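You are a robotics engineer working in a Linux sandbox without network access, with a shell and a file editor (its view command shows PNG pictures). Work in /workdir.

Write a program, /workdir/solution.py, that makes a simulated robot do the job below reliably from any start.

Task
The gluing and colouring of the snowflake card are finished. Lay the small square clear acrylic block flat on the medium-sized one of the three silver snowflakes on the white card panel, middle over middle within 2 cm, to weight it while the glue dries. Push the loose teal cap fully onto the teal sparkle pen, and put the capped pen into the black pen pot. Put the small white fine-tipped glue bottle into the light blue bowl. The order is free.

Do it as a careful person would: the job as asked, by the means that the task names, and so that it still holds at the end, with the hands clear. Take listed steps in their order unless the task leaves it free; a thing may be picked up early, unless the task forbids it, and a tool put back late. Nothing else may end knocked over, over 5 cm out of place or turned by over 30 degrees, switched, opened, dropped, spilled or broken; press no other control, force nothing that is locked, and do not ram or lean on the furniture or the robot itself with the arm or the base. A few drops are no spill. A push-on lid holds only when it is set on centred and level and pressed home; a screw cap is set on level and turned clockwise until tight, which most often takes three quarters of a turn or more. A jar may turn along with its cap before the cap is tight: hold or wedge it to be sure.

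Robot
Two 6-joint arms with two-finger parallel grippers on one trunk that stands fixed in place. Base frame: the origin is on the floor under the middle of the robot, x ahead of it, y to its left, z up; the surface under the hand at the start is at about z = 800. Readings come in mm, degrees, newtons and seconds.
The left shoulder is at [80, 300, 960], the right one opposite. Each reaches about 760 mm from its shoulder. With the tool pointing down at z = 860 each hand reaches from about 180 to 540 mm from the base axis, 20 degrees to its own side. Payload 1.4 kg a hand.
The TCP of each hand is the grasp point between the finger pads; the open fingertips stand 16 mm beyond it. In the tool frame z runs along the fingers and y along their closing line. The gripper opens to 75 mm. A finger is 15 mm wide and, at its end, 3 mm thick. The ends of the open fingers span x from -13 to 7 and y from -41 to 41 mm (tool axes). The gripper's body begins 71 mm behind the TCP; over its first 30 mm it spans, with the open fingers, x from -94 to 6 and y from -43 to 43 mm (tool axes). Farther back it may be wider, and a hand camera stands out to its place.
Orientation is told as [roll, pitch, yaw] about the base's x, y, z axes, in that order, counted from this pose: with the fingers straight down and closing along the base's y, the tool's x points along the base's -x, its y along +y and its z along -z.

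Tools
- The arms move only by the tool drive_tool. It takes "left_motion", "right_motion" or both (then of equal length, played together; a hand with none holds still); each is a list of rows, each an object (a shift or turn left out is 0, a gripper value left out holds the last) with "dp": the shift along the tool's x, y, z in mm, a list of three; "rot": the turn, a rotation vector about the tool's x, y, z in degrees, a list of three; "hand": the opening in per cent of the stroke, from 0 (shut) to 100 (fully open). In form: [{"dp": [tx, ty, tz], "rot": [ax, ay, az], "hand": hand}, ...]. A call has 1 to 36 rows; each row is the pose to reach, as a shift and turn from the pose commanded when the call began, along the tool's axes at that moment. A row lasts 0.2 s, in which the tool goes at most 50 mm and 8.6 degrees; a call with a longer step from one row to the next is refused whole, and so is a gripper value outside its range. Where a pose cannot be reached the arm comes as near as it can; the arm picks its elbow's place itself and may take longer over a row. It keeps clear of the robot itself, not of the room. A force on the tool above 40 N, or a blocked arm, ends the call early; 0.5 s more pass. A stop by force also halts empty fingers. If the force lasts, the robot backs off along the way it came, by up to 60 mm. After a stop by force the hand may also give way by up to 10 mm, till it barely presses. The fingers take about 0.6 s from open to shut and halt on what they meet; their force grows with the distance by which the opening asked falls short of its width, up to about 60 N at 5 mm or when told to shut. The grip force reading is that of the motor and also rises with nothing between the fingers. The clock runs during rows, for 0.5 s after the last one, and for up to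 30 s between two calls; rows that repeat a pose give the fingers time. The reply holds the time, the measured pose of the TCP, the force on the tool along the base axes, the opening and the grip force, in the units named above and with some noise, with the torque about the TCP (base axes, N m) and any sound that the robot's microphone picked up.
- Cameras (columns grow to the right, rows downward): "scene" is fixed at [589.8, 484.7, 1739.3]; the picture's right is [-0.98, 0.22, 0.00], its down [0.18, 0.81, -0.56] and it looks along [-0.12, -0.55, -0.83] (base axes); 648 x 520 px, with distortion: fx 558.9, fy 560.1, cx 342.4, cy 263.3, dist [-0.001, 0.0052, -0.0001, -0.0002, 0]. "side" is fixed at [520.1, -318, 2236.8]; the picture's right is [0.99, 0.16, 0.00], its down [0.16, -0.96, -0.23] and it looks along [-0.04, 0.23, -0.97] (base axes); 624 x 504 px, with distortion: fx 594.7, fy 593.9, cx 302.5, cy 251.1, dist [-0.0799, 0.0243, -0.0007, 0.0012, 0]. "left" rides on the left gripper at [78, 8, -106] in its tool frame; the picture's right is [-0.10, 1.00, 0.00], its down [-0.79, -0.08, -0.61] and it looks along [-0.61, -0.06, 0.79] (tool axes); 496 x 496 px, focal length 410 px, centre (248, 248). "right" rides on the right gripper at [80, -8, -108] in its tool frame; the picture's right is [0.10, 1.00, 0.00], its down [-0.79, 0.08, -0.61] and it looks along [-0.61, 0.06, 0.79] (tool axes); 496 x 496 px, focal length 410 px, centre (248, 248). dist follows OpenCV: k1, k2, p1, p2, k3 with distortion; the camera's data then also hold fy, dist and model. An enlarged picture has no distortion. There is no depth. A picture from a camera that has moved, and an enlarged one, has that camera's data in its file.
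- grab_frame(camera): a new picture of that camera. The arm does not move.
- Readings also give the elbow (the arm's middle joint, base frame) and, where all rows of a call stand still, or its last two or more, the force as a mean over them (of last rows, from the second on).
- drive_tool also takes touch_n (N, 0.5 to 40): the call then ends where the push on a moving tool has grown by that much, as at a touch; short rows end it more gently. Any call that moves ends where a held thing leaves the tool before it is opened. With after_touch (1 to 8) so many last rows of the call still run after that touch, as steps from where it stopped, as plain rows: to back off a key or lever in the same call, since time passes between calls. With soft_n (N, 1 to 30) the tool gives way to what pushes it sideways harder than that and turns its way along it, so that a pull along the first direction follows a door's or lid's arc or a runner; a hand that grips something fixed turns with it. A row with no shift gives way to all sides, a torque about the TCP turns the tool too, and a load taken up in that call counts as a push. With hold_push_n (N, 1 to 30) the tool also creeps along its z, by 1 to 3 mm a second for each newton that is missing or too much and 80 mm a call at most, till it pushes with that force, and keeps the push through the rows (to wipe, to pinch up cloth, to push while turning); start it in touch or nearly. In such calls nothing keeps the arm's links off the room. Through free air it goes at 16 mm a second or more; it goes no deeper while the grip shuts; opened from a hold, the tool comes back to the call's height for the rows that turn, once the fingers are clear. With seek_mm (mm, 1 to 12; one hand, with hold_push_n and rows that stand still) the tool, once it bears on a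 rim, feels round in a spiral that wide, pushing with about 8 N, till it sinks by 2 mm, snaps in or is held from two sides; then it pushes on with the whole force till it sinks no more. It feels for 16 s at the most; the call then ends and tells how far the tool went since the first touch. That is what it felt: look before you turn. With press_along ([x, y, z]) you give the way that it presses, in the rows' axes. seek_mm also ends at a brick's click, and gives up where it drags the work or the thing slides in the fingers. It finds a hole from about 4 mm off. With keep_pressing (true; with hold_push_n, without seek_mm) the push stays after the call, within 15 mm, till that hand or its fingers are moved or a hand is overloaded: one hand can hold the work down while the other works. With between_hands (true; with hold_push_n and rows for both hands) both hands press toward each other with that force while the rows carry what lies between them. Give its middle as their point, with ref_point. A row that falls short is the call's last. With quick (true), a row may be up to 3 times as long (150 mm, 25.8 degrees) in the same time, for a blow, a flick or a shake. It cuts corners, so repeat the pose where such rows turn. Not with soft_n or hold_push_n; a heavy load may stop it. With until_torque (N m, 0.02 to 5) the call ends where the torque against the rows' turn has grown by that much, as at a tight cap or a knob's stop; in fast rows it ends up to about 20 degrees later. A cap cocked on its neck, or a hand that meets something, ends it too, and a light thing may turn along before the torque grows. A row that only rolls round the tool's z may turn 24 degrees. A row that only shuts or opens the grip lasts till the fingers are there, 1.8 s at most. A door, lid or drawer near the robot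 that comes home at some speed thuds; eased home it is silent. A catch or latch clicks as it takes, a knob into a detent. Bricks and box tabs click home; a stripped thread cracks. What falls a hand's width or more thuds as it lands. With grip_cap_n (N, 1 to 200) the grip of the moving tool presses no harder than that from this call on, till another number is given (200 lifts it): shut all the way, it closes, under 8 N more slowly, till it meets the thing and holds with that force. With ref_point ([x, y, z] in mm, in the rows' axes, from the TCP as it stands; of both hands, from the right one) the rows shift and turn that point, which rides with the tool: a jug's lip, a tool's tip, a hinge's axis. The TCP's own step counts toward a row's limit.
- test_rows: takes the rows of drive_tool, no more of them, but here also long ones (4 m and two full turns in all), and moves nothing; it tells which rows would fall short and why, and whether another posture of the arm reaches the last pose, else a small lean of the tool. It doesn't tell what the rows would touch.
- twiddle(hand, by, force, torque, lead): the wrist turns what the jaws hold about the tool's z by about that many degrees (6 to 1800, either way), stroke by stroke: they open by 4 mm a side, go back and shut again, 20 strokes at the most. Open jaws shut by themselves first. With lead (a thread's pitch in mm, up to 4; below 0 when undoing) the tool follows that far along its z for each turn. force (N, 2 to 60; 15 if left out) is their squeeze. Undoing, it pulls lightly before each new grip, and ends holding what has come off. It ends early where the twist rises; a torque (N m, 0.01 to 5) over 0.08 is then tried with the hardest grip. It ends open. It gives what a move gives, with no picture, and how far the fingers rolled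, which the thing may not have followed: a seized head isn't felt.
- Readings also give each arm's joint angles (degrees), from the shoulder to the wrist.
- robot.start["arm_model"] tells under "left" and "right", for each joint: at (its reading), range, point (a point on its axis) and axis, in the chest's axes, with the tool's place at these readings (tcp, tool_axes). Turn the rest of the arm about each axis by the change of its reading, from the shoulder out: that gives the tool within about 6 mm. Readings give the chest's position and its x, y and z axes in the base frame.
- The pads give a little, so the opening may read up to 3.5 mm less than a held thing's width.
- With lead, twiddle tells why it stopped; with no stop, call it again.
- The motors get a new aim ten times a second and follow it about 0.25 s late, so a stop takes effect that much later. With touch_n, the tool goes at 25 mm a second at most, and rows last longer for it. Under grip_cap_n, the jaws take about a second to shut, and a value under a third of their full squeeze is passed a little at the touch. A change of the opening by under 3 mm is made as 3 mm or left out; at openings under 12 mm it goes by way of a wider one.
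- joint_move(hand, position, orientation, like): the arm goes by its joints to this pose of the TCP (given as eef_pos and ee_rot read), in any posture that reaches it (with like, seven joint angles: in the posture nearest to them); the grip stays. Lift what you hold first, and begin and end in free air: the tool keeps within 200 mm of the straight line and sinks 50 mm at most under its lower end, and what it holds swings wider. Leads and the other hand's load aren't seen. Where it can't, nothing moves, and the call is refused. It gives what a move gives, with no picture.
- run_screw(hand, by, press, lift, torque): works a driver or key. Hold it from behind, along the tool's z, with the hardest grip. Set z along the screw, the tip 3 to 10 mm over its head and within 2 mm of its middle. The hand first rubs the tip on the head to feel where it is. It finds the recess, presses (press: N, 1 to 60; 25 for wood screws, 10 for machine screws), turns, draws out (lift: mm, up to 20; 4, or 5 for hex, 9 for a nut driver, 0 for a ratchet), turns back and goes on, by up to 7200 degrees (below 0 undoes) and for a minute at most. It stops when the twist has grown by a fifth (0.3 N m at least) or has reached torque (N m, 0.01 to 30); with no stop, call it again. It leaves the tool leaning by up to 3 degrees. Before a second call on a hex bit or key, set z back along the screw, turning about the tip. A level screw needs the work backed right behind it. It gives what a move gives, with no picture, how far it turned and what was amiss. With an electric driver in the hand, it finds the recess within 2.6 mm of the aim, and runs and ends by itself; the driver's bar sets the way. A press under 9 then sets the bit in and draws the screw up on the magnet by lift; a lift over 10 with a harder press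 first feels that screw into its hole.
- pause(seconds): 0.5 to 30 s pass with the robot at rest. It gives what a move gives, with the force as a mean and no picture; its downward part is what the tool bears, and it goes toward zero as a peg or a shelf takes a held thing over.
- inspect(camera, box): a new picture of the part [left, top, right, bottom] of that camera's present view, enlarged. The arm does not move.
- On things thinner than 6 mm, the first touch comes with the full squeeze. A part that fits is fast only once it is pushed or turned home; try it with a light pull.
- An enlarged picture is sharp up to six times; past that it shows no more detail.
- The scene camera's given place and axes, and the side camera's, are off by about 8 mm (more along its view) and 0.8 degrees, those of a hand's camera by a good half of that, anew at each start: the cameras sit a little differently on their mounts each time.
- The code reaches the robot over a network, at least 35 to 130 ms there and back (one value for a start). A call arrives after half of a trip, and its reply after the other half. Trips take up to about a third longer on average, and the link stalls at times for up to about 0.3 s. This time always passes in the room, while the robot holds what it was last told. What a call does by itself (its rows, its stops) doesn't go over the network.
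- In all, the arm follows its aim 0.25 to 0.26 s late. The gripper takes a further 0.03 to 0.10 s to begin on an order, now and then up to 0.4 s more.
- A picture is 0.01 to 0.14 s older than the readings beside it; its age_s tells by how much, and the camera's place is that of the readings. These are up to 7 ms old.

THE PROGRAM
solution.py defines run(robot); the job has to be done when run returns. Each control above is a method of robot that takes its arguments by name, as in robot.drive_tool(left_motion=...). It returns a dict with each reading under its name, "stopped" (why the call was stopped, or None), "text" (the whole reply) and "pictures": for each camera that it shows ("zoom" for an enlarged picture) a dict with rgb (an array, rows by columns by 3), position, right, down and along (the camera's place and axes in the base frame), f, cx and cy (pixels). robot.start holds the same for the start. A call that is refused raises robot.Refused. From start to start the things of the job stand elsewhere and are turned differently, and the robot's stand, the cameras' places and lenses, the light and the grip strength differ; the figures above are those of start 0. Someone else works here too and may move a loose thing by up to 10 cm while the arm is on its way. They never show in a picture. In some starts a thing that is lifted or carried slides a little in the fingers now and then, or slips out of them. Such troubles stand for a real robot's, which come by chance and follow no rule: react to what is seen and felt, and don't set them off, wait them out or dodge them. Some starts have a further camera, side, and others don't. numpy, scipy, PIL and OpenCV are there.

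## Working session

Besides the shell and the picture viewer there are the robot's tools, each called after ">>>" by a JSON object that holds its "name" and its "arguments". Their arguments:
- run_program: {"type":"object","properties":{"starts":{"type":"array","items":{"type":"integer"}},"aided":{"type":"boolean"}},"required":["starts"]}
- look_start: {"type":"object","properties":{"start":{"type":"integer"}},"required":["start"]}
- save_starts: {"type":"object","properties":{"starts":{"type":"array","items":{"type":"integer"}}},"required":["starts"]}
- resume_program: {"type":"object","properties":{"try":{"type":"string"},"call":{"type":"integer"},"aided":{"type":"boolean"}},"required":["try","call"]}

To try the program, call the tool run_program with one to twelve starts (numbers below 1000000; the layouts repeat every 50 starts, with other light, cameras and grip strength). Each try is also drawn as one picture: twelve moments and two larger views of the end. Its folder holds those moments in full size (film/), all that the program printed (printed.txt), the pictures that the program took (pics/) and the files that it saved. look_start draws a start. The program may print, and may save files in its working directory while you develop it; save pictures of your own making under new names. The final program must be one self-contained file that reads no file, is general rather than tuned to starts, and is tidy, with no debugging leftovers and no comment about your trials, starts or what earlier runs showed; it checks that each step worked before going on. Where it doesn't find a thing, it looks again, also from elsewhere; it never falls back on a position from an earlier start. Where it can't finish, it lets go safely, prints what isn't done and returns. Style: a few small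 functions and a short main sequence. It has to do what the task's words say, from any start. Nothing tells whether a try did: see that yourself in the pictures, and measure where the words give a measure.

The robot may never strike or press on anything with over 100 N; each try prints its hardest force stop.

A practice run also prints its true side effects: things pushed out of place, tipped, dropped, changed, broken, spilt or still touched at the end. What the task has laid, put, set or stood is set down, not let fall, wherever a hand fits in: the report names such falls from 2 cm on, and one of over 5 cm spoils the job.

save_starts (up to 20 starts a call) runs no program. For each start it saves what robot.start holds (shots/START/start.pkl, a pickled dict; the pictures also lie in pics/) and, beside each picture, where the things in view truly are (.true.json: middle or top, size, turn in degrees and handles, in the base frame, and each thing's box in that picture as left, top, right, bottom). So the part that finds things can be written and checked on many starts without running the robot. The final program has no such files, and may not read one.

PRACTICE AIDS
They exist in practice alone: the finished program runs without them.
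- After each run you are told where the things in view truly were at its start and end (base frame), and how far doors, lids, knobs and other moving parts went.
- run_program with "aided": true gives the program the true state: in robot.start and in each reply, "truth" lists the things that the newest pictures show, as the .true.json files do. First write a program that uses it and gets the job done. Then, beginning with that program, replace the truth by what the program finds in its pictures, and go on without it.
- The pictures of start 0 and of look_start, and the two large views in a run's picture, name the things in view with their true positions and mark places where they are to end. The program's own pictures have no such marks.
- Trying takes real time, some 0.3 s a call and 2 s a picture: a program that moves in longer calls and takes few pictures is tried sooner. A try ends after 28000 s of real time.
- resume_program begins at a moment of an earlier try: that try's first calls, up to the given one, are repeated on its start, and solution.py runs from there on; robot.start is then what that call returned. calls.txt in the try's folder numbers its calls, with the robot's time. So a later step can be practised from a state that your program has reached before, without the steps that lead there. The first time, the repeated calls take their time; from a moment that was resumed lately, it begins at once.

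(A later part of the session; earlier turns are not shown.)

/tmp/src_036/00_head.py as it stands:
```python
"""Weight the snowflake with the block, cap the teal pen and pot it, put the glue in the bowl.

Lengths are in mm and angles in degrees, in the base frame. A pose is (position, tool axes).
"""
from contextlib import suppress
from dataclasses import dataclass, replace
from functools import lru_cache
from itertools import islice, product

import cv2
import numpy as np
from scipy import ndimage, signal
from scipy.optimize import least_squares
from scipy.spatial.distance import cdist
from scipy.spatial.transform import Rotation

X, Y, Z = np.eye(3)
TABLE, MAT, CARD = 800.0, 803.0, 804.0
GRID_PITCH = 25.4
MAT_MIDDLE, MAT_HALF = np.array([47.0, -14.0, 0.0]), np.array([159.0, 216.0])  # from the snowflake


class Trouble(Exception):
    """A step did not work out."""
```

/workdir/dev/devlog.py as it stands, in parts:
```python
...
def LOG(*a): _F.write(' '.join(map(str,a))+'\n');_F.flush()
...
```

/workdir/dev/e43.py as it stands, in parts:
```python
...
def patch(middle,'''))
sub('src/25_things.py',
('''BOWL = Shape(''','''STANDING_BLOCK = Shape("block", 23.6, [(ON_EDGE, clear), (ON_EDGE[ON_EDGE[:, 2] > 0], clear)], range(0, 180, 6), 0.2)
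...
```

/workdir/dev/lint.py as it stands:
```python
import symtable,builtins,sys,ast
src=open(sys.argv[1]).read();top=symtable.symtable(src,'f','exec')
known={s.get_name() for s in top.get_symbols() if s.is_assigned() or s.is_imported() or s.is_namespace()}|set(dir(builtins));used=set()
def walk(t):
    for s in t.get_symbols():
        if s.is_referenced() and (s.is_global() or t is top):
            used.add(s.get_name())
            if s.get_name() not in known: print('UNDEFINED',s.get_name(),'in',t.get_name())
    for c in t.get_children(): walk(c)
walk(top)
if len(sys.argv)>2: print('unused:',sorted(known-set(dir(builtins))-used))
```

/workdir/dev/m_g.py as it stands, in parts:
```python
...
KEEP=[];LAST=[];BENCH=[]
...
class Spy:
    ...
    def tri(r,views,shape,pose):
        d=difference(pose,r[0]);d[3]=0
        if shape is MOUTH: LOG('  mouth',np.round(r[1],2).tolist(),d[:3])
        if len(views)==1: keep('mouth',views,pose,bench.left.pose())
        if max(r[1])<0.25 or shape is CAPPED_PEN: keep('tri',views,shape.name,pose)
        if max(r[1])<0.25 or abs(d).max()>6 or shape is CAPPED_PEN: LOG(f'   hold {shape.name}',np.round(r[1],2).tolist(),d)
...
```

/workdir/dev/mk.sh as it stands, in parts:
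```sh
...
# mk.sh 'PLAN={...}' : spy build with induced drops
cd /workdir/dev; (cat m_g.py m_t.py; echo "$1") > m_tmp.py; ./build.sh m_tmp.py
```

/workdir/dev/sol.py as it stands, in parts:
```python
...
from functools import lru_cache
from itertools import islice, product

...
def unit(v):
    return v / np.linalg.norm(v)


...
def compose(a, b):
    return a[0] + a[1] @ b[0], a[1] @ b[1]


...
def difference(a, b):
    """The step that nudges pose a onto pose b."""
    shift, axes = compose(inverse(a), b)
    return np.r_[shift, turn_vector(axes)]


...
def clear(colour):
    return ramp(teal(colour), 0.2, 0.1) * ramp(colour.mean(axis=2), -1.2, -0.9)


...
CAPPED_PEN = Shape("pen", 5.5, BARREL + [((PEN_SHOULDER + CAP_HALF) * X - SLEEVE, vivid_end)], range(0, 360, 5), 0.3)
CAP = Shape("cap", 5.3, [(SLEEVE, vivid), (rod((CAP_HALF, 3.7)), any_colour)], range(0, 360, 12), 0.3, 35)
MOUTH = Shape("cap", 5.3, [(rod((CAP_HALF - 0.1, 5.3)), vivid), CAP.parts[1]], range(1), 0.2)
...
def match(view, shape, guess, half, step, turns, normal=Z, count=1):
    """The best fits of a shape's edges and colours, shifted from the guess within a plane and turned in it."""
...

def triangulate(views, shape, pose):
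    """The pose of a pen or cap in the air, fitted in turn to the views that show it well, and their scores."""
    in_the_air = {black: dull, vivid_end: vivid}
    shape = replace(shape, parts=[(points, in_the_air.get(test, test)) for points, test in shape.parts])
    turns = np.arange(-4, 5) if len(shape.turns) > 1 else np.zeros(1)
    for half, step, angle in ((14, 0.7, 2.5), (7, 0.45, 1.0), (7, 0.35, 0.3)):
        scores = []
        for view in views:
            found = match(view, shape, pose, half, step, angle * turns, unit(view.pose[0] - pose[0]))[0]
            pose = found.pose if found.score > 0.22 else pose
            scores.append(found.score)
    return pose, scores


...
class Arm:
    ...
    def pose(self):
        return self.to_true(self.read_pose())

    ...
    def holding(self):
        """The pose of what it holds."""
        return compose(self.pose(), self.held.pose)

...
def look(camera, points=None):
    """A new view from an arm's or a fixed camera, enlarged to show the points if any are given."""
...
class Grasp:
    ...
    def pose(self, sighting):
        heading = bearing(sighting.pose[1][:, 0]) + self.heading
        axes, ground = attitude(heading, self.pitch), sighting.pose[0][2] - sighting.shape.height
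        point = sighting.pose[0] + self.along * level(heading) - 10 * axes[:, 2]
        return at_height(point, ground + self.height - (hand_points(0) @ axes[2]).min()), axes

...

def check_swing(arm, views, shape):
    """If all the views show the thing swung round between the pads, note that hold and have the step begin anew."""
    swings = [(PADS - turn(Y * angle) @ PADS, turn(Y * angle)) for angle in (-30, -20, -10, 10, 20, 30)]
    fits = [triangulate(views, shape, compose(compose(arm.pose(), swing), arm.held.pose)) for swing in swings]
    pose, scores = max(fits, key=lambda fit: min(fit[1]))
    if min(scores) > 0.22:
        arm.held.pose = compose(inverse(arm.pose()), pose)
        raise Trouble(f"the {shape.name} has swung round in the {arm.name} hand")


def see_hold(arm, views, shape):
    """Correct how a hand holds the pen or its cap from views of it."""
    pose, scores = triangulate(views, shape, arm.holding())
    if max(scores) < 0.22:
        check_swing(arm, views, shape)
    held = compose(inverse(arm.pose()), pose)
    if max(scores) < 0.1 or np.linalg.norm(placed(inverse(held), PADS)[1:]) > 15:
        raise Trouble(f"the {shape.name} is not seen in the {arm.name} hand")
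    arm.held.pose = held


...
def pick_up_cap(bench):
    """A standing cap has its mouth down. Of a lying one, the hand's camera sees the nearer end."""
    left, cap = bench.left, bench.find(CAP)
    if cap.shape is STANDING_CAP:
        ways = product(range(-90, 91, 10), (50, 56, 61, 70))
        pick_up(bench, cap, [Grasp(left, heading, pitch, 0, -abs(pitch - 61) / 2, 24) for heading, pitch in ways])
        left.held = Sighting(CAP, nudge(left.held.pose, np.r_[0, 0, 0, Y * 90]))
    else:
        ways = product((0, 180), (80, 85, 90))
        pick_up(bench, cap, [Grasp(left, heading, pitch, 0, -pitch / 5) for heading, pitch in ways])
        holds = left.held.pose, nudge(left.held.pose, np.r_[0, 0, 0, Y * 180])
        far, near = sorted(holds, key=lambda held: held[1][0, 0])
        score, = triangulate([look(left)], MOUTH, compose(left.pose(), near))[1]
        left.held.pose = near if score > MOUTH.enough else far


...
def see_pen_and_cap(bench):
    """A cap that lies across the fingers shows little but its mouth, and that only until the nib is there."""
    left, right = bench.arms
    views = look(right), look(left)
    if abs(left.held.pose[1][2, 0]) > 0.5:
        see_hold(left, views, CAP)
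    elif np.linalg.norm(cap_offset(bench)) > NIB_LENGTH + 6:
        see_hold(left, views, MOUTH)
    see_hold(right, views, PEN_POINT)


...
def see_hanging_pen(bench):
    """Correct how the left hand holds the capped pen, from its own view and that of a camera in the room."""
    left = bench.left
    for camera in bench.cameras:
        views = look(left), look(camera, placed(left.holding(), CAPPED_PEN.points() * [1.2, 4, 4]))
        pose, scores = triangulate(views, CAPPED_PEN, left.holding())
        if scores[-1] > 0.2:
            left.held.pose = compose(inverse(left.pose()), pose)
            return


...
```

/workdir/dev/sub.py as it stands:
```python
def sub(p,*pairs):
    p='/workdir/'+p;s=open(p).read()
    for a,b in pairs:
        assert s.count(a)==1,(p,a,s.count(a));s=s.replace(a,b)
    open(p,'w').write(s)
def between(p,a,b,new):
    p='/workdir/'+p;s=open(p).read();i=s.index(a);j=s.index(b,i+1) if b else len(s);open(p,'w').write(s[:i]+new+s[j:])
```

```bash
cd /workdir && cat src/50_bench.py src/60_handling.py src/80_main.py
```

```text
# ---------------------------------------------------------------- finding things

class Bench:
    """The robot at its table, and where it has last seen each thing."""

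    def __init__(self, robot):
        readings = dict(robot.start)
        self.left, self.right = self.arms = [Arm(robot, name, readings) for name in SIDES]
        self.left.partner, self.right.partner = self.right, self.left
        self.cameras = [FixedCamera(robot, name) for name in ("scene", "side") if name in robot.start["pictures"]]
        self.seen, self.tiles, self.first_tiles = {}, {}, {}
        self.doubted = []  # sightings on which a grasp has failed
        self.regrips = 0  # how often the block was laid down to be taken anew
        self.flake = self.mat = None
        self.bare_pot = None  # the teal seen over the pot before the pen went in
        self.pen = PEN  # CAPPED_PEN once the cap has snapped on

    def posts(self, *without):
        return np.vstack([np.zeros((0, 4)), *(s.posts() for name, s in self.seen.items() if name not in without)])

    def park(self, showing=None):
        sights = [self.cameras[0].sight(showing)] if showing else []
        for arm in self.arms:
            arm.park(self.posts(), *sights)

    def lookouts(self):
        """Cameras with the table in view: first those in the room, then that of each free hand, held high."""
        yield from self.cameras
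        for arm in self.arms:
            for (reach, pitch), swing in product(((330, 82), (440, 62)), (20, -15, -45)):
                pose = [60, 300 * arm.side, 1045] + reach * level(swing * arm.side), attitude(swing * arm.side, pitch)
                if not arm.held and arm.room(pose) > 3 and arm.clearance(pose, self.posts()) > 20:
                    arm.partner.park(self.posts())
                    arm.travel(pose, self.posts())
                    yield arm

    def grounded(self, guess):
        """The guess, raised if the mat lies under it."""
        lift = (CARD - TABLE) * (abs(guess.pose[0] - self.mat)[:2] < MAT_HALF).all()
        return replace(guess, pose=shifted(guess.pose, lift * Z))

    def hidden(self, camera, view, guess):
        """Whether another thing is known to be at that place or in front of it, or an arm is in the way."""
        sight = np.vstack([at_height(guess.pose[0], TABLE), np.linspace(guess.pose[0], view.pose[0], 100)])
        sight = np.c_[sight, np.zeros(len(sight))]
        return (gap_to(sight, np.vstack([TRUNK, self.posts(guess.shape.name)])) < 2
                or any(gap_between(sight, arm.balls(arm.pose())) < 12 for arm in self.arms if arm is not camera))

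    def guesses(self, camera, shapes):
        """The likeliest places for a thing on the part of the table that the arms reach, tile by tile.

        Any straight edge is like a standing block, so that is only looked for where the table has changed.
        """
        rough, whole = [], isinstance(camera, Arm) and look(camera)
        for tile in product(self.mat[0] + [-305, -85], self.mat[1] + [-390, -130, 130, 390]):
            key = camera, tile, self.left.readings["time"]
            corners = patch(at_height(tile, TABLE), 190, 190)
            view = self.tiles[key] = whole or self.tiles.get(key) or look(camera, corners)
            first = whole or camera.view(self.first_tiles.setdefault((camera, tile), view.picture))
            for shape in shapes:
                shown = Change(view.picture, view.pose, view.grey, first) if shape is STANDING_BLOCK else view
                fits = match(shown, shape, on_table(shape, tile), (115, 130), 2.0, shape.turns, count=2)
                rough += [(self.grounded(guess), shown) for guess in fits]
        rough = [(guess, view) for guess, view in rough if not self.hidden(camera, view, guess)]
        rough.sort(key=lambda pair: -pair[0].score)
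        return sorted((refine(view, guess) for guess, view in rough[:5]), key=lambda guess: -guess.score)

    def doubts(self, sighting):
        return sum(old.shape is sighting.shape and np.linalg.norm(old.pose[0] - sighting.pose[0]) < 15
                   for old in self.doubted)

    def belief(self, sighting):
        """Its score, less far out and for each grasp that failed there. A standing cap also looks like a lying one."""
        nearness = 1 - np.linalg.norm(sighting.pose[0] - self.mat + 250 * X) / 2000
        favour = 1.25 if sighting.shape is STANDING_CAP else 1
        return sighting.score * nearness * favour * 0.65 ** self.doubts(sighting)

    def search(self, shapes):
        """The likeliest place that an enlarged picture bears out, from the first camera that shows any."""
        for camera in self.lookouts():
            guesses = self.guesses(camera, shapes)
            checked = [inspect(camera, guess) for guess in guesses[:3]
                       if guess.score > max(0.5 * guess.shape.enough, 0.6 * guesses[0].score)]
            if any(checked):
                return max(filter(None, checked), key=self.belief)
        raise Trouble(f"the {shapes[0].name} is not to be seen")

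    def find(self, shape):
        """Look for a thing, first where it was, and note its place."""
        self.park(self.seen.get(shape.name))
        last = self.seen.pop(shape.name, None)
        found = last and last not in self.doubted and inspect(self.cameras[0], last)
        if not found or found.score < 0.7 * last.score:
            found = self.search(POSTURES.get(shape.name, (shape,)))
        self.seen[shape.name] = found
        return found

    def check_in_place(self, thing):
        """It is Trouble if the cameras that have a free view of a thing no longer see it there."""
        free = [camera for camera in self.cameras
                if all(gap_between(camera.sight(thing), arm.balls(arm.pose())) > -10 for arm in self.arms)]
        if free and not any(now and np.linalg.norm(now.pose[0] - thing.pose[0]) < 12
                            for now in (inspect(camera, thing) for camera in free)):
            raise Trouble(f"the {thing.shape.name} is no longer where it was seen")


def inspect(camera, guess):
    """The thing as an enlarged picture of the guessed place shows it, or None."""
    view = look(camera, placed(guess.pose, guess.shape.points()) + 25 * slab(1, 0)[:, None])
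    found = refine(view, match(view, guess.shape, guess.pose, 16, 2.0, guess.shape.turns)[0])
    return found if found.score > found.shape.enough else None


def get_ready(bench):
    """Clear the view, find the card, calibrate arms and cameras on the mat and see where the things are."""
    for arm in bench.arms:
        arm.step(shifted(arm.pose(), Z * (TABLE + 190 - arm.pose()[0][2])), speed=120)
    bench.park()
    for camera in bench.lookouts():
        flake, score = find_flake(look(camera), [620, 0], (330, 400))
        if score > 0.055:
            bench.flake, bench.mat = flake, flake + MAT_MIDDLE
            break
    else:
        raise Trouble("the snowflake card is not to be seen")
    for camera in bench.cameras:
        calibrate_fixed(camera, (flake, np.eye(3)))
    roughly = bench.find(POT).posts() + [0, 0, 20, 0]
    mat = calibrate(bench.arms, [survey_mat(arm, flake, roughly) for arm in bench.arms], flake)
    bench.flake, bench.mat = mat[0], mat[0] + MAT_MIDDLE
    for camera in bench.cameras:
        calibrate_fixed(camera, mat)
    for shape in (POT, BOWL, PEN, BOTTLE, BLOCK, CAP):
        with suppress(Trouble):
            bench.find(shape)


# ---------------------------------------------------------------- picking up and setting down

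@dataclass
class Grasp:
    """A way to take a thing, told in the thing's own frame."""
    arm: Arm
    heading: float
    pitch: float
    along: float  # from the thing's origin to the fingertips, along the hand's heading
    merit: float = 0.0
    height: float = 1.5  # of the hand's lowest point over what the thing lies on

    def pose(self, sighting):
        heading = bearing(sighting.pose[1][:, 0]) + self.heading
        axes, ground = attitude(heading, self.pitch), sighting.pose[0][2] - sighting.shape.height
        point = sighting.pose[0] + self.along * level(heading) - 10 * axes[:, 2]
        return at_height(point, ground + self.height - (hand_points(0) @ axes[2]).min()), axes

    def hover(self, sighting):
        """The pose from which the hand's camera looks down on it as steeply as it can with all of it in view."""
        pose = nudge(self.pose(sighting), np.r_[-85 * Z, 0, 0, 0])
        points = placed(inverse(pose), placed(sighting.pose, sighting.shape.points())) - self.arm.mount[0]
        return nudge(pose, np.r_[X * (points[:, 0] + 0.22 * points[:, 2]).max(), 0, 0, 0])


def gape_for(shape):
    return min(shape.width() + 24, FULL_OPENING)


def best_grasp(bench, sighting, grasps):
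    """Of the grasps within reach, the one with the most merit and room, or None, after its rating."""
    posts, gape, rated = bench.posts(sighting.shape.name), gape_for(sighting.shape), []
    for grasp in grasps:
        arm, pose, hover = grasp.arm, grasp.pose(sighting), grasp.hover(sighting)
        room = min(arm.room(p) for p in (pose, hover, shifted(pose, 40 * Z)))
        if room > 3:
            gap = min(arm.clearance(pose, posts, gape), arm.clearance(shifted(pose, 40 * Z), posts, gape),
                      arm.clearance(hover, posts, FULL_OPENING))
            if gap > -8:
                rated.append((grasp.merit + min(room, 12) + min(gap, 30) + 3 * min(gap, 8), grasp))
    return max(rated, key=lambda option: option[0], default=(-999, None))


def confirm(bench, arm, before):
    """Look at a thing again from close by. It is Trouble if it is not where it was seen.

    A tilted thing seems shifted from here, so a place at which it was found twice over is believed.
    """
    view, shape = look(arm), before.shape
    now = refine(view, match(view, shape, before.pose, 24, 1.5, range(-15, 16, 5) if len(shape.turns) > 1 else [0])[0])
    if now.score > 0.07 and np.linalg.norm(now.pose[0] - before.pose[0]) < 14:
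        return now
    if bench.doubts(before) and before.score + now.score > 2 * shape.enough:
        return before
    bench.doubted.append(before)
    raise Trouble(f"the {shape.name} is no longer where it was seen")


def take_hold(arm, thing, force):
    """Shut the fingers on a thing and note how it lies between them: centred, and square to them."""
    arm.grip(0, force)
    if not -5 < arm.opening() - thing.shape.width() < 4:
        raise Trouble(f"the {arm.name} hand misses the {thing.shape.name}")
    place, axes = compose(inverse(arm.pose()), thing.pose)
    side = axes[:, 0] if abs(axes[1, 0]) < 0.7 else axes[:, 1]
    arm.held = Sighting(thing.shape, (place * [1, 0, 1], turn_onto(side, side * [1, 0, 1]) @ axes))


def lift(bench, sighting, grasp):
    """Look at a thing again from close by, grip it and lift it. Gives the arm."""
    arm = grasp.arm
    if arm.held:
        empty_hands(bench)
    arm.partner.park(bench.posts())
    arm.grip(FULL_OPENING)
    arm.travel(grasp.hover(sighting), bench.posts())
    closer = confirm(bench, arm, sighting)
    bench.doubted.append(sighting)
    pose = grasp.pose(closer)
    arm.grip(gape_for(sighting.shape))
    arm.slide(shifted(pose, 35 * Z), (0.5, 1))
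    arm.slide(pose, (0.4, 0.8, 1), speed=40)
    arm.settle(pose, within=1.5, tries=2)
    take_hold(arm, closer, sighting.shape.squeeze)
    arm.as_gripped = look(arm)
    del bench.seen[sighting.shape.name], bench.doubted[-1]
    arm.slide(shifted(pose, 40 * Z), (0.4, 1), speed=50)
    return arm


def has_slid(arm):
    """Whether the edges that a thing had when it was gripped are gone from their place in the hand's picture."""
    views = arm.as_gripped, look(arm)
    pixels = views[1].project(placed(arm.holding(), arm.held.shape.points())).astype(int).clip(3, 492)
    (left, top), (right, bottom) = pixels.min(axis=0), pixels.max(axis=0)
    then, now = (edge_field(np.log(view.picture["rgb"] + 8.0, dtype=np.float32)) for view in views)
    then, now = then[top:bottom, left:right], now[top - 3:bottom + 3, left - 3:right + 3]
    return cv2.matchTemplate(now, then, cv2.TM_CCORR).max() < 0.3 * (then**2).sum()


def pick_up(bench, sighting, grasps):
    """Lift a thing in the best of these ways. If it lies too far or badly for all, it is first moved to the middle."""
    grasp = best_grasp(bench, sighting, grasps)[1]
    if grasp:
        return lift(bench, sighting, grasp)
    shape, others = sighting.shape, []
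    period, length = min(shape.turns.stop, 180), np.ptp(shape.points()[:, 0])
    for arm, heading, pitch, part in product(bench.arms, range(0, 360, 10), (37, 42, 50, 60, 75, 90),
                                             (-0.35, -0.2, 0, 0.25)):
        skew = min(heading % period, -heading % period)
        if skew <= 30:
            merit = pitch / 10 - skew / 2 - 40 * abs(part) - 40 * bool(arm.held)
            others.append(Grasp(arm, heading, pitch, part * length, merit))
    grasp = best_grasp(bench, sighting, others)[1]
    if not grasp:
        raise Trouble(f"no hand can get at the {shape.name}")
    set_down(bench, lift(bench, sighting, grasp), grasps)
    raise Trouble(f"the {shape.name} had to be moved first")


def let_go(arm, back, extra=12):
    """Open just enough and draw the fingers away by that shift."""
    arm.grip(arm.opening() + extra)
    arm.held = None
    arm.slide(shifted(arm.pose(), back), (0.3, 1))


def resting(arm):
    """The hand's pitch at which what it holds comes down squarely on the table, and the TCP's height then."""
    points = np.vstack([hand_points(0), placed(arm.held.pose, arm.held.shape.points())])

    def awkwardness(pitch):
        up = attitude(0, pitch)[2]
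        slope = arm.held.pose[1][:, 0] @ up
        return arm.held.pose[0] @ up - (points @ up).min() + 40 * abs(slope) * np.sqrt(1.001 - slope**2)

    pitch = min(range(36, 114), key=awkwardness)
    return pitch, TABLE + 1 - (points @ attitude(0, pitch)[2]).min()


def set_down(bench, arm, grasps=()):
    """Lay what a hand holds on the bare table before the mat, where there is room and one of these grasps will work."""
    (pitch, height), held = resting(arm), arm.held

    def merit(pose):
        room = min(arm.room(pose), arm.room(shifted(pose, 40 * Z)), 10)
        gap = min(arm.clearance(pose, bench.posts(), FULL_OPENING), 40)
        place, axes = compose(pose, held.pose)
        lying = Sighting(held.shape, on_table(held.shape, place, bearing(axes[:, 0])))
        regrasp = best_grasp(bench, lying, grasps if room > 3 and gap > 5 else ())[0]
        return regrasp + 5 * room + gap - (abs(place[1]) + place[0]) / 8

    pose = max(((at_height((bench.mat[0] - MAT_HALF[0] - x, y), height), attitude(heading, pitch))
                for x, y, heading in product((90, 130, 170), range(-120, 121, 40), range(-90, 91, 20))), key=merit)
    arm.partner.park(bench.posts())
    arm.travel(shifted(pose, 40 * Z), bench.posts())
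    arm.slide(pose, (0.5, 0.85, 1), speed=30)
    let_go(arm, 50 * Z)
    bench.seen[held.shape.name] = Sighting(held.shape, on_table(held.shape, compose(pose, held.pose)[0]), 1.0)
    bench.find(held.shape)


def empty_hands(bench):
    """Lay down what the hands hold. A pen that is held by its end is first passed to the other hand."""
    for arm in bench.arms:
        if arm.held and resting(arm)[1] > TABLE + 60:
            with suppress(Trouble):
                pass_pen(bench, arm, ACROSS_FINGERS[arm.partner.name])
                arm = arm.partner
        if arm.held:
            set_down(bench, arm)


def holder(bench, shape):
    return next((arm for arm in bench.arms if arm.held and arm.held.shape is shape), None)


# ---------------------------------------------------------------- the glue

def pick_up_glue(bench):
    grasps = [Grasp(bench.right, heading, pitch, 0, -abs(pitch - 65) / 4 - heading / 30, 3)
              for heading, pitch in product((0, 180), range(45, 91, 5))]
    return pick_up(bench, bench.find(BOTTLE), grasps)


def glue_is_in(bowl, camera):
    guess = at_height(bowl.pose[0], TABLE + 25), np.eye(3)
    view = look(camera, None if isinstance(camera, Arm) else patch(guess[0], 80, 80))
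    return match(view, BOTTLE, guess, 20, 1.5, BOTTLE.turns)[0].score > 0.09


def put_glue_in_bowl(bench):
    bowl = bench.find(BOWL)
    if not holder(bench, BOTTLE) and BOTTLE.name not in bench.seen and any(glue_is_in(bowl, c) for c in bench.cameras):
        return
    arm = holder(bench, BOTTLE) or pick_up_glue(bench)
    bed, nozzle_up = at_height(bowl.pose[0], TABLE + 29), turn(Y * -16)
    options = [arm.carrying((bed - 2 * level(heading), turn(Z * heading) @ nozzle_up)) for heading in range(0, 360, 10)]
    posts = bench.posts(BOWL.name)
    pose = max(options, key=lambda p: min(arm.room(p), arm.room(shifted(p, 55 * Z)), arm.clearance(p, posts), 40))
    arm.travel(shifted(pose, 55 * Z), bench.posts())
    pose = shifted(pose, confirm(bench, arm, bowl).pose[0] - bowl.pose[0])
    arm.slide(pose, (0.5, 0.85, 1), speed=40)
    let_go(arm, 60 * Z)
    if not glue_is_in(confirm(bench, arm, bowl), arm):
        raise Trouble("the glue bottle is not seen in the bowl")


# ---------------------------------------------------------------- the block

def block_on_flake(bench, arm, held):
    """The hand's pose that sets the block, so held, down on the snowflake, after what that pose is worth.

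    At the end of the arm's reach the hand comes in flatter and the block is laid a little short.
    """
    ahead, options = bearing(bench.flake - [60, 300 * arm.side, 0]), []
    pitch, corners = np.degrees(np.arcsin(-held[1][2, 2])), placed(held, BLOCK.points())
    for short, tilt in product(range(0, 16, 3), range(0, 15, 2)):
        up = attitude(0, pitch - tilt)[2]
        lowest = (np.vstack([hand_points(48), corners]) @ up).min()
        drop = (corners @ up).min() - lowest
        for swing in (0, -15, 15, -30, 30):
            axes = attitude(ahead + swing, pitch - tilt)
            pose = at_height(bench.flake - short * level(ahead) - axes @ held[0], CARD + 2.5 - lowest), axes
            if drop > 17 or (room := arm.room(pose)) < 2:
                break
            gap = min(arm.clearance(pose, bench.posts(BLOCK.name), FULL_OPENING), 25)
            options.append((gap + min(room, 10) / 2 - short**2 / 8 - tilt - 2 * drop - abs(swing) / 10, pose))
            if gap == 25:
                break
    return max(options, key=lambda option: option[0], default=(-999, None))


def pick_up_block(bench):
    block, grasps = bench.find(BLOCK), []
    if block.shape is STANDING_BLOCK:
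        from_the_side = [Grasp(arm, heading, 37, 0, height=25) for arm, heading in product(bench.arms, (0, 180))]
        set_down(bench, pick_up(bench, block, from_the_side))
        raise Trouble("the block had to be laid flat first")
    for arm, pitch, along in product(bench.arms, (42, 46, 52, 60), (-20, -14, -7, 0)):
        held = compose(inverse(Grasp(arm, 0, pitch, along).pose(block)), block.pose)
        merit = block_on_flake(bench, arm, held)[0] + along / 3 + pitch / 5
        grasps += [Grasp(arm, heading, pitch, along, merit) for heading in range(0, 360, 90) if merit > -500]
    if not grasps:
        raise Trouble("the snowflake is out of reach")
    return pick_up(bench, block, grasps)


def follow_flake(bench):
    """Note it if the card has been moved."""
    flake, score = find_flake(look(bench.cameras[0], patch(bench.flake, 150, 150)), bench.flake, 135)
    if score > 0.06 and np.linalg.norm(flake - bench.flake) > 6:
        bench.flake = flake


def check_block(bench, laid):
    follow_flake(bench)
    for camera in bench.lookouts():
        view = look(camera, patch(laid[0], 80, 80))
        block = refine(view, match(view, BLOCK, laid, 30, 1.5, range(-20, 21, 5))[0])
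        if block.score > BLOCK.enough:
            bench.seen[BLOCK.name] = block
            if np.linalg.norm(block.pose[0] - bench.flake) < 17:
                return
            break
    raise Trouble("the block is not seen in the middle of the snowflake")


def lay_block_on_flake(bench):
    follow_flake(bench)
    arm = holder(bench, BLOCK) or pick_up_block(bench)
    follow_flake(bench)
    pose = block_on_flake(bench, arm, arm.held.pose)[1]
    if pose is None:
        raise Trouble("the snowflake is out of reach")
    back = 35 * Z - 20 * level(bearing(pose[1][:, 2]))
    arm.travel(shifted(pose, back), bench.posts())
    if bench.regrips < 2 and has_slid(arm):
        bench.regrips += 1
        set_down(bench, arm)
        raise Trouble("the block had slid in the fingers")
    arm.slide(shifted(pose, 8 * Z), (0.6, 1), speed=40)
    arm.slide(pose, (0.6, 1), speed=30)
    laid = at_height(arm.holding()[0], CARD + BLOCK.height), turn(Z * bearing(arm.holding()[1][:, 0]))
    let_go(arm, back, extra=16)
    bench.park()
    check_block(bench, laid)


# ---------------------------------------------------------------- the whole job

def recover(bench):
    """After a mishap: note what has slipped out, free empty fingers and go back to the waiting places."""
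    bench.left.readings.update(bench.left.robot.pause(seconds=1))
    for arm in bench.arms:
        with suppress(Trouble):
            arm.check_hold()
    for arm in bench.arms:
        if not arm.held:
            arm.grip(arm.opening() + 16)
        if arm.pose()[0][2] < TABLE + 60:
            arm.slide(shifted(arm.pose(), 50 * Z))
    bench.park()


def persist(bench, step):
    """Try a step until it is done or the same trouble has come four times. A repeat makes it start afresh."""
    troubles = []
    while True:
        try:
            step(bench)
            return True
        except Exception as trouble:
            print(f"Setback: {trouble}.")
            troubles.append(str(trouble))
        repeats = troubles.count(troubles[-1])
        give_up = repeats == 4 or len(troubles) == 12
        for remedy in (recover, empty_hands, recover) if give_up or repeats == 2 else (recover,):
            with suppress(Exception):
                remedy(bench)
        if give_up:
            return False


def run(robot):
    bench = Bench(robot)
    jobs = {"the glue bottle is not in the bowl": put_glue_in_bowl,
            "the pen is not capped and in the pot": cap_and_pot_pen,
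            "the block is not on the snowflake": lay_block_on_flake}
    ready = persist(bench, get_ready)
    undone = [lack for lack, job in jobs.items() if not (ready and persist(bench, job))]
    print(f"Not done: {'; '.join(undone)}." if undone else "Done.")
```

```bash
cd /workdir && cat dev/m_g.py dev/build.sh dev/k47d.py dev/digest.py
```

```text
NAMES={'pen':'teal sparkle pen','capped pen':'teal sparkle pen','cap':'teal pen cap','pen pot':'pen pot','glue bottle':'fine-tip glue bottle','block':'small acrylic block','bowl':'blue sorting bowl'}
WATCH={};CARRIED=set();OFF={}
KEEP=[];LAST=[];BENCH=[]
def keep(tag,views,*more):
    def slim(v):
        p=dict(v.picture);p['rgb']=cv2.imencode('.png',p['rgb'])[1];return (p,v.pose,v.grey)
    with open('keep.pkl','ab') as f: pickle.dump((tag,[slim(v) for v in (views if isinstance(views,(list,tuple)) else [views])],dict(TRUTH),*more),f)
def watch(bench,r,tag):
    held={NAMES[a.held.shape.name]:a for a in bench.arms if a.held}
    if any(a.held and a.held.shape is CAPPED_PEN for a in bench.arms): held['teal pen cap']=None
    for t in r.get('truth') or []:
        n=t['name'];c=np.array(t['centre'],float)
        if n in held:
            a=held[n];WATCH.pop(n,None)
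            if a:
                d=a.pose()[1].T@(c-a.holding()[0])
                if np.linalg.norm(d-OFF.get((n,a.name),0))>8: LOG(f"   ~held {n} {a.name} off in tool by",d,tag,bench.left.readings['time']);OFF[n,a.name]=d
        elif n not in ('pen','pencil','glue nozzle') and bench.left.readings['time']>=0:
            if n in WATCH and np.linalg.norm(WATCH[n][0]-c)>3.5 and n not in CARRIED: LOG(f"   ~MOVED {n}",WATCH[n][0],'->',c,f"yaw {t['yaw']} tilt {t['tilt']} between {WATCH[n][1]:.0f}s and {bench.left.readings['time']:.0f}s")
            CARRIED.discard(n);WATCH[n]=c,bench.left.readings['time']
class Spy:
    def __init__(s,r): s._r=r;s.bench=None
    def __getattr__(s,n):
        f=getattr(s._r,n)
        if n not in ('grab_frame','inspect'): return f
        def g(**k):
            r=f(**k);note_truth(r)
            if s.bench: watch(s.bench,r,k['camera'])
            return r
        return g
def after(n,hook):
    G=globals();f=G[n]
    def g(*a,**k):
        r=f(*a,**k);hook(r,*a,**k);return r
    G[n]=g
def spy_on(robot,bench=None):
    G=globals();spy=Spy(robot);note_truth(robot.start)
    if bench:
        for x in bench.arms+bench.cameras: x.robot=spy
    bench=spy.bench=bench or Bench(spy);trace(bench);watch(bench,robot.start,'start');BENCH.append(bench)
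    now=lambda: f"{bench.left.readings['time']:.0f}s"
    G['print']=lambda *a: LOG(now(),'PRINT',*a)
    for n in ('get_ready','put_glue_in_bowl','pass_pen','cap_pen','put_pen_in_pot','lay_block_on_flake','set_down'):
        after(n,lambda r,*a,n=n: LOG('==',n,now(),*[solve_joints(x.side,x.read_pose())[0].round() for x in bench.arms]))
    def ready(r,b):
        report(bench,robot);LOG('  fixed',*[(c.name,c.error) for c in bench.cameras])
        pickle.dump(dict(errors=[a.errors for a in bench.arms],grey=[a.grey for a in bench.arms],cams=[(c.error,c.grey) for c in bench.cameras],flake=bench.flake,seen={k:(s.shape is STANDING_CAP,s.pose) for k,s in bench.seen.items()}),open('state.pkl','wb'))
    after('get_ready',ready)
    cf=G['confirm']
    def confirm(b,arm,before):
        try: r=cf(b,arm,before)
        except Trouble:
            keep('confirm!',LAST[-1],before.shape.name,before.pose)
            raise
        keep('confirm',LAST[-1],before.shape.name,before.pose)
        LOG('  confirm',r.shape.name,round(r.score,2),r.pose[0]-before.pose[0]);return r
    G['confirm']=confirm
    lg=G['let_go']
    def let_go(arm,*a,**k):
        CARRIED.add(NAMES[arm.held.shape.name])
        if arm.held.shape is CAPPED_PEN: CARRIED.add('teal pen cap')
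        lg(arm,*a,**k)
    G['let_go']=let_go
    def looked(v,*a): LAST[:]=LAST[-2:]+[v]
    after('look',looked)
    def tri(r,views,shape,pose):
        d=difference(pose,r[0]);d[3]=0
        if shape is MOUTH: LOG('  mouth',np.round(r[1],2).tolist(),d[:3])
        if len(views)==1: keep('mouth',views,pose,bench.left.pose())
        if max(r[1])<0.25 or shape is CAPPED_PEN: keep('tri',views,shape.name,pose)
        if max(r[1])<0.25 or abs(d).max()>6 or shape is CAPPED_PEN: LOG(f'   hold {shape.name}',np.round(r[1],2).tolist(),d)
    after('triangulate',tri)
    sh=Arm.shift
    def shift(s,v,**k):
        if bench.left.held and bench.right.held:
            o,ax=cap_offset(bench),s.holding()[1][:,0];_CAP.append(f'{o@ax:.0f}/{np.linalg.norm(o-(o@ax)*ax):.1f}')
        sh(s,v,**k)
    Arm.shift=shift
    def pressed(r,b,forces):
        if _CAP: LOG('  creep',len(_CAP),*_CAP[-60:],'ang',np.degrees(b.right.holding()[1].T@b.left.holding()[1][:,0])[1:]);_CAP.clear()
        if r: LOG('  push',forces[-1],[k for k in b.left.readings if not k.startswith(('left','right'))])
    after('press_together',pressed)
    def gl(r,b,c):
        sc=match(LAST[-1],BOTTLE,(at_height(b.pose[0], TABLE + 25), np.eye(3)),20,1.5,BOTTLE.turns)[0].score;LOG('CHECK glue',c.name,r,round(sc,2),'bowl',round(b.score,2))
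    after('glue_is_in',gl)
    after('put_glue_in_bowl',lambda r,b: [glue_is_in(b.find(BOWL),c) for c in b.cameras])
    after('get_ready',lambda r,b: [glue_is_in(b.seen['bowl'],c) for c in b.cameras])
    after('teal_over',lambda r,p,c: LOG('  teal',c.name,round(r)))
    after('check_block',lambda r,b,laid: LOG('CHECK block',round(b.seen['block'].score,2),'seen',b.seen['block'].pose[0]-b.flake,'true',np.subtract(TRUTH['small acrylic block']['centre'],TRUTH['medium silver snowflake']['centre']) if TRUTH else ''))
    after('find_flake',lambda r,v,near,half: half==135 and LOG('  flake',r[0]-near,round(r[1],3)))
    st=Arm.step;steps=[0]
    def step(s,goal,speed=60):
        st(s,goal,speed)
        if s.held and s.held.shape is CAPPED_PEN and speed==40 and TRUTH and 'pen pot' in bench.seen and np.linalg.norm((s.holding()[0]-bench.seen['pen pot'].pose[0])[:2])<70:
            steps[0]+=1
            if steps[0] in (5,13): POTLOG(bench,steps[0])
    Arm.step=step
    return bench
_run,_Bench=run,Bench
def run(robot):
    try:
        bench=spy_on(robot);globals()['Bench']=lambda r: bench
        if 'tweak' in globals(): tweak(bench)
        _run(robot)
    except Exception: LOG('CRASH',traceback.format_exc()[-900:])
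_hs=has_slid
def has_slid(arm):
    r=_hs(arm);now=LAST[-1];pixels = now.project(placed(arm.holding(), arm.held.shape.points())).astype(int).clip(3, 492)
    (left, top), (right, bottom) = pixels.min(axis=0), pixels.max(axis=0)
    fw,fn=(edge_field(np.log(view.picture["rgb"] + 8.0, dtype=np.float32)) for view in (arm.as_gripped,now));fw=fw[top:bottom, left:right]
    sc=cv2.matchTemplate(fn[top - 3:bottom + 3, left - 3:right + 3], fw, cv2.TM_CCORR).max()/(fw**2).sum()
    b=TRUTH.get('small acrylic block');keep('blockhold',[now,arm.as_gripped],arm.holding(),arm.pose(),arm.held.pose)
    LOG('CHECK slid',r,round(float(sc),2),b and (arm.pose()[1].T@(np.array(b['centre'])-arm.holding()[0]),b['tilt']));return r
#!/bin/bash
# build.sh [extra]: concatenates the parts (plus a dev main) into solution.py
cd /workdir; cat src/[0-9]*.py > dev/sol.py; cp dev/sol.py solution.py
[ -n "$1" ] && cat dev/devlog.py dev/$1 >> solution.py
python3 -m py_compile solution.py
python3 dev/lint.py solution.py
from kept import *
from multiprocessing import Pool
S=pickle.load(open('/tmp/capseq.pkl','rb'))
def hollow(colour): return ramp(-colour.mean(axis=2),1.2,1.9)
def tri2(views,shapes,pose,sched=((14, 0.7, 2.5), (7, 0.45, 1.0), (7, 0.35, 0.3))):
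    for half,step,angle in sched:
        scores=[]
        for view,shape in zip(views,shapes):
            turns = np.arange(-4, 5) if len(shape.turns) > 1 else np.zeros(1)
            found=match(view,shape,pose,half,step,angle*turns,unit(view.pose[0]-pose[0]))[0]
            pose=found.pose if found.score>0.22 else pose;scores.append(found.score)
    return pose,scores
RING=rod((CAP_HALF - 0.1, 5.3));HOLE=rod((CAP_HALF,3.7))
V={'A':(CAP,CAP),
   'mouth':(MOUTH,CAP),
   'mouthdark':(Shape('cap',5.3,[(RING,vivid),(HOLE,hollow)],range(1),.2),CAP),
   'frontdark':(Shape('cap',5.3,[(rod((8,5.3),(CAP_HALF-.1,5.3)),vivid),(HOLE,hollow)],range(1),.2),CAP),
   'wholedark':(Shape('cap',5.3,[(SLEEVE,vivid),(HOLE,hollow)],range(1),.2),CAP)}
def job(a):
    key,var=a;p,held,fr=S[key];out=[]
    for name,r,l,tools in fr[:14]:
        pose,s=tri2([View(*r),View(*l)],V[var],compose(tools[1],held))
        h=compose(inverse(tools[1]),pose)
        if max(s)>=0.1 and np.linalg.norm(placed(inverse(h),PADS)[1:])<=15: held=h
        out.append((h,s))
    return a,out
if __name__=='__main__':
    import os
    R=pickle.load(open('/tmp/capres.pkl','rb')) if os.path.exists('/tmp/capres.pkl') else {}
    with Pool(2) as P: R.update(P.map(job,[(k,v) for k in S for v in sys.argv[1:]]))
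    pickle.dump(R,open('/tmp/capres.pkl','wb'))
import sys,glob,re
pat=sys.argv[2] if len(sys.argv)>2 else 'MOVED|PRINT|FAILED|TEXT|~held|not confirmed|CHECK block|   hold|push |pot 0'
for f in sorted(glob.glob(f'/workdir/runs/{sys.argv[1]}/log.txt'),key=lambda f:(f.split('/')[-2][:3],int(f.split('start')[-1].split('/')[0]))):
    print('#',f.split('/')[-2])
    for l in open(f):
        if re.search(pat,l) and not re.search(r'TEXT \w+ stops so far: \d+$',l.strip()): print('  ',re.sub(r' +',' ',l.strip())[:230])
```

```bash
cd /workdir/dev && cat > /tmp/ed1.py <<'EOF'
import sys; sys.path.insert(0,'/workdir/dev')
from sub import *
sub('src/00_head.py',("from itertools import islice, product","from itertools import cycle, islice, product"))
sub('src/25_things.py',('''def triangulate(views, shape, pose):
    """The pose of a pen or cap in the air, fitted in turn to the views that show it well, and their scores."""
    in_the_air = {black: dull, vivid_end: vivid}
    shape = replace(shape, parts=[(points, in_the_air.get(test, test)) for points, test in shape.parts])
    turns = np.arange(-4, 5) if len(shape.turns) > 1 else np.zeros(1)
    for half, step, angle in ((14, 0.7, 2.5), (7, 0.45, 1.0), (7, 0.35, 0.3)):
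        scores = []
        for view in views:
            found = match(view, shape, pose, half, step, angle * turns, unit(view.pose[0] - pose[0]))[0]
''','''def in_the_air(shape):
    """The shape with tests of its colours that hold against any background."""
    tests = {black: dull, vivid_end: vivid}
    return replace(shape, parts=[(points, tests.get(test, test)) for points, test in shape.parts])


def triangulate(views, pose, *shapes):
    """The pose of a pen or cap in the air, fitted in turn to the views that show it well, and their scores.

    There is one shape for all the views or one for each.
    """
    for half, step, angle in ((14, 0.7, 2.5), (7, 0.45, 1.0), (7, 0.35, 0.3)):
        scores = []
        for view, shape in zip(views, cycle(shapes)):
            turns = angle * np.arange(-4, 5) if len(shape.turns) > 1 else [0]
            found = match(view, in_the_air(shape), pose, half, step, turns, unit(view.pose[0] - pose[0]))[0]
'''))
sub('src/70_pen.py',
('def check_swing(arm, views, shape):','def check_swing(arm, views, *shapes):'),
('triangulate(views, shape, compose(compose(arm.pose(), swing), arm.held.pose)) for','triangulate(views, compose(compose(arm.pose(), swing), arm.held.pose), *shapes) for'),
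('f"the {shape.name} has swung round','f"the {arm.held.shape.name} has swung round'),
('def see_hold(arm, views, shape):','def see_hold(arm, views, *shapes):'),
('triangulate(views, shape, arm.holding())','triangulate(views, arm.holding(), *shapes)'),
('        check_swing(arm, views, shape)','        check_swing(arm, views, *shapes)'),
('f"the {shape.name} is not seen in the {arm.name} hand"','f"the {arm.held.shape.name} is not seen in the {arm.name} hand"'),
('triangulate([look(left)], MOUTH, compose(left.pose(), near))','triangulate([look(left)], compose(left.pose(), near), MOUTH)'),
('''    """A cap that lies across the fingers shows little but its mouth, and that only until the nib is there."""''',
 '''    """The right hand looks into the cap's mouth. So does the left at a cap across its fingers, till the nib is there."""'''),
('see_hold(left, views, CAP)','see_hold(left, views, MOUTH, CAP)'),
('triangulate(views, CAPPED_PEN, left.holding())','triangulate(views, left.holding(), CAPPED_PEN)'),
)
sub('dev/m_g.py',('''    def tri(r,views,shape,pose):
        d=difference(pose,r[0]);d[3]=0
        if shape is MOUTH:''','''    def tri(r,views,pose,*shapes):
        d=difference(pose,r[0]);d[3]=0;shape=shapes[-1]
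        if len(shapes)>1: _MS.append('%.2f/%.2f:%.0f'%(*r[1],np.linalg.norm(d[:3])))
        if shape is MOUTH:'''),
('KEEP=[];','_MS=[];KEEP=[];'),
("        if r: LOG('  push'","        if _MS: LOG('  capfit',*_MS[-40:]);_MS.clear()\n        if r: LOG('  push'"))
EOF
python3 /tmp/ed1.py; cd /workdir; dev/build.sh m_g.py; awk 'length>120' dev/sol.py
```

```text
UNDEFINED tweak in run
    """The right hand looks into the cap's mouth. So does the left at a cap across its fingers, till the nib is there."""
```

```bash
cd /workdir/dev && python3 - <<'EOF'
from sub import *
sub('src/70_pen.py',('''    """The right hand looks into the cap's mouth. So does the left at a cap across its fingers, till the nib is there."""''',
'''    """The right camera sees the cap's mouth. Of a cap across the fingers, the left one also sees no more than that."""'''))
EOF
cd /workdir; dev/build.sh m_g.py; awk 'length>120' dev/sol.py
```

```text
UNDEFINED tweak in run
```

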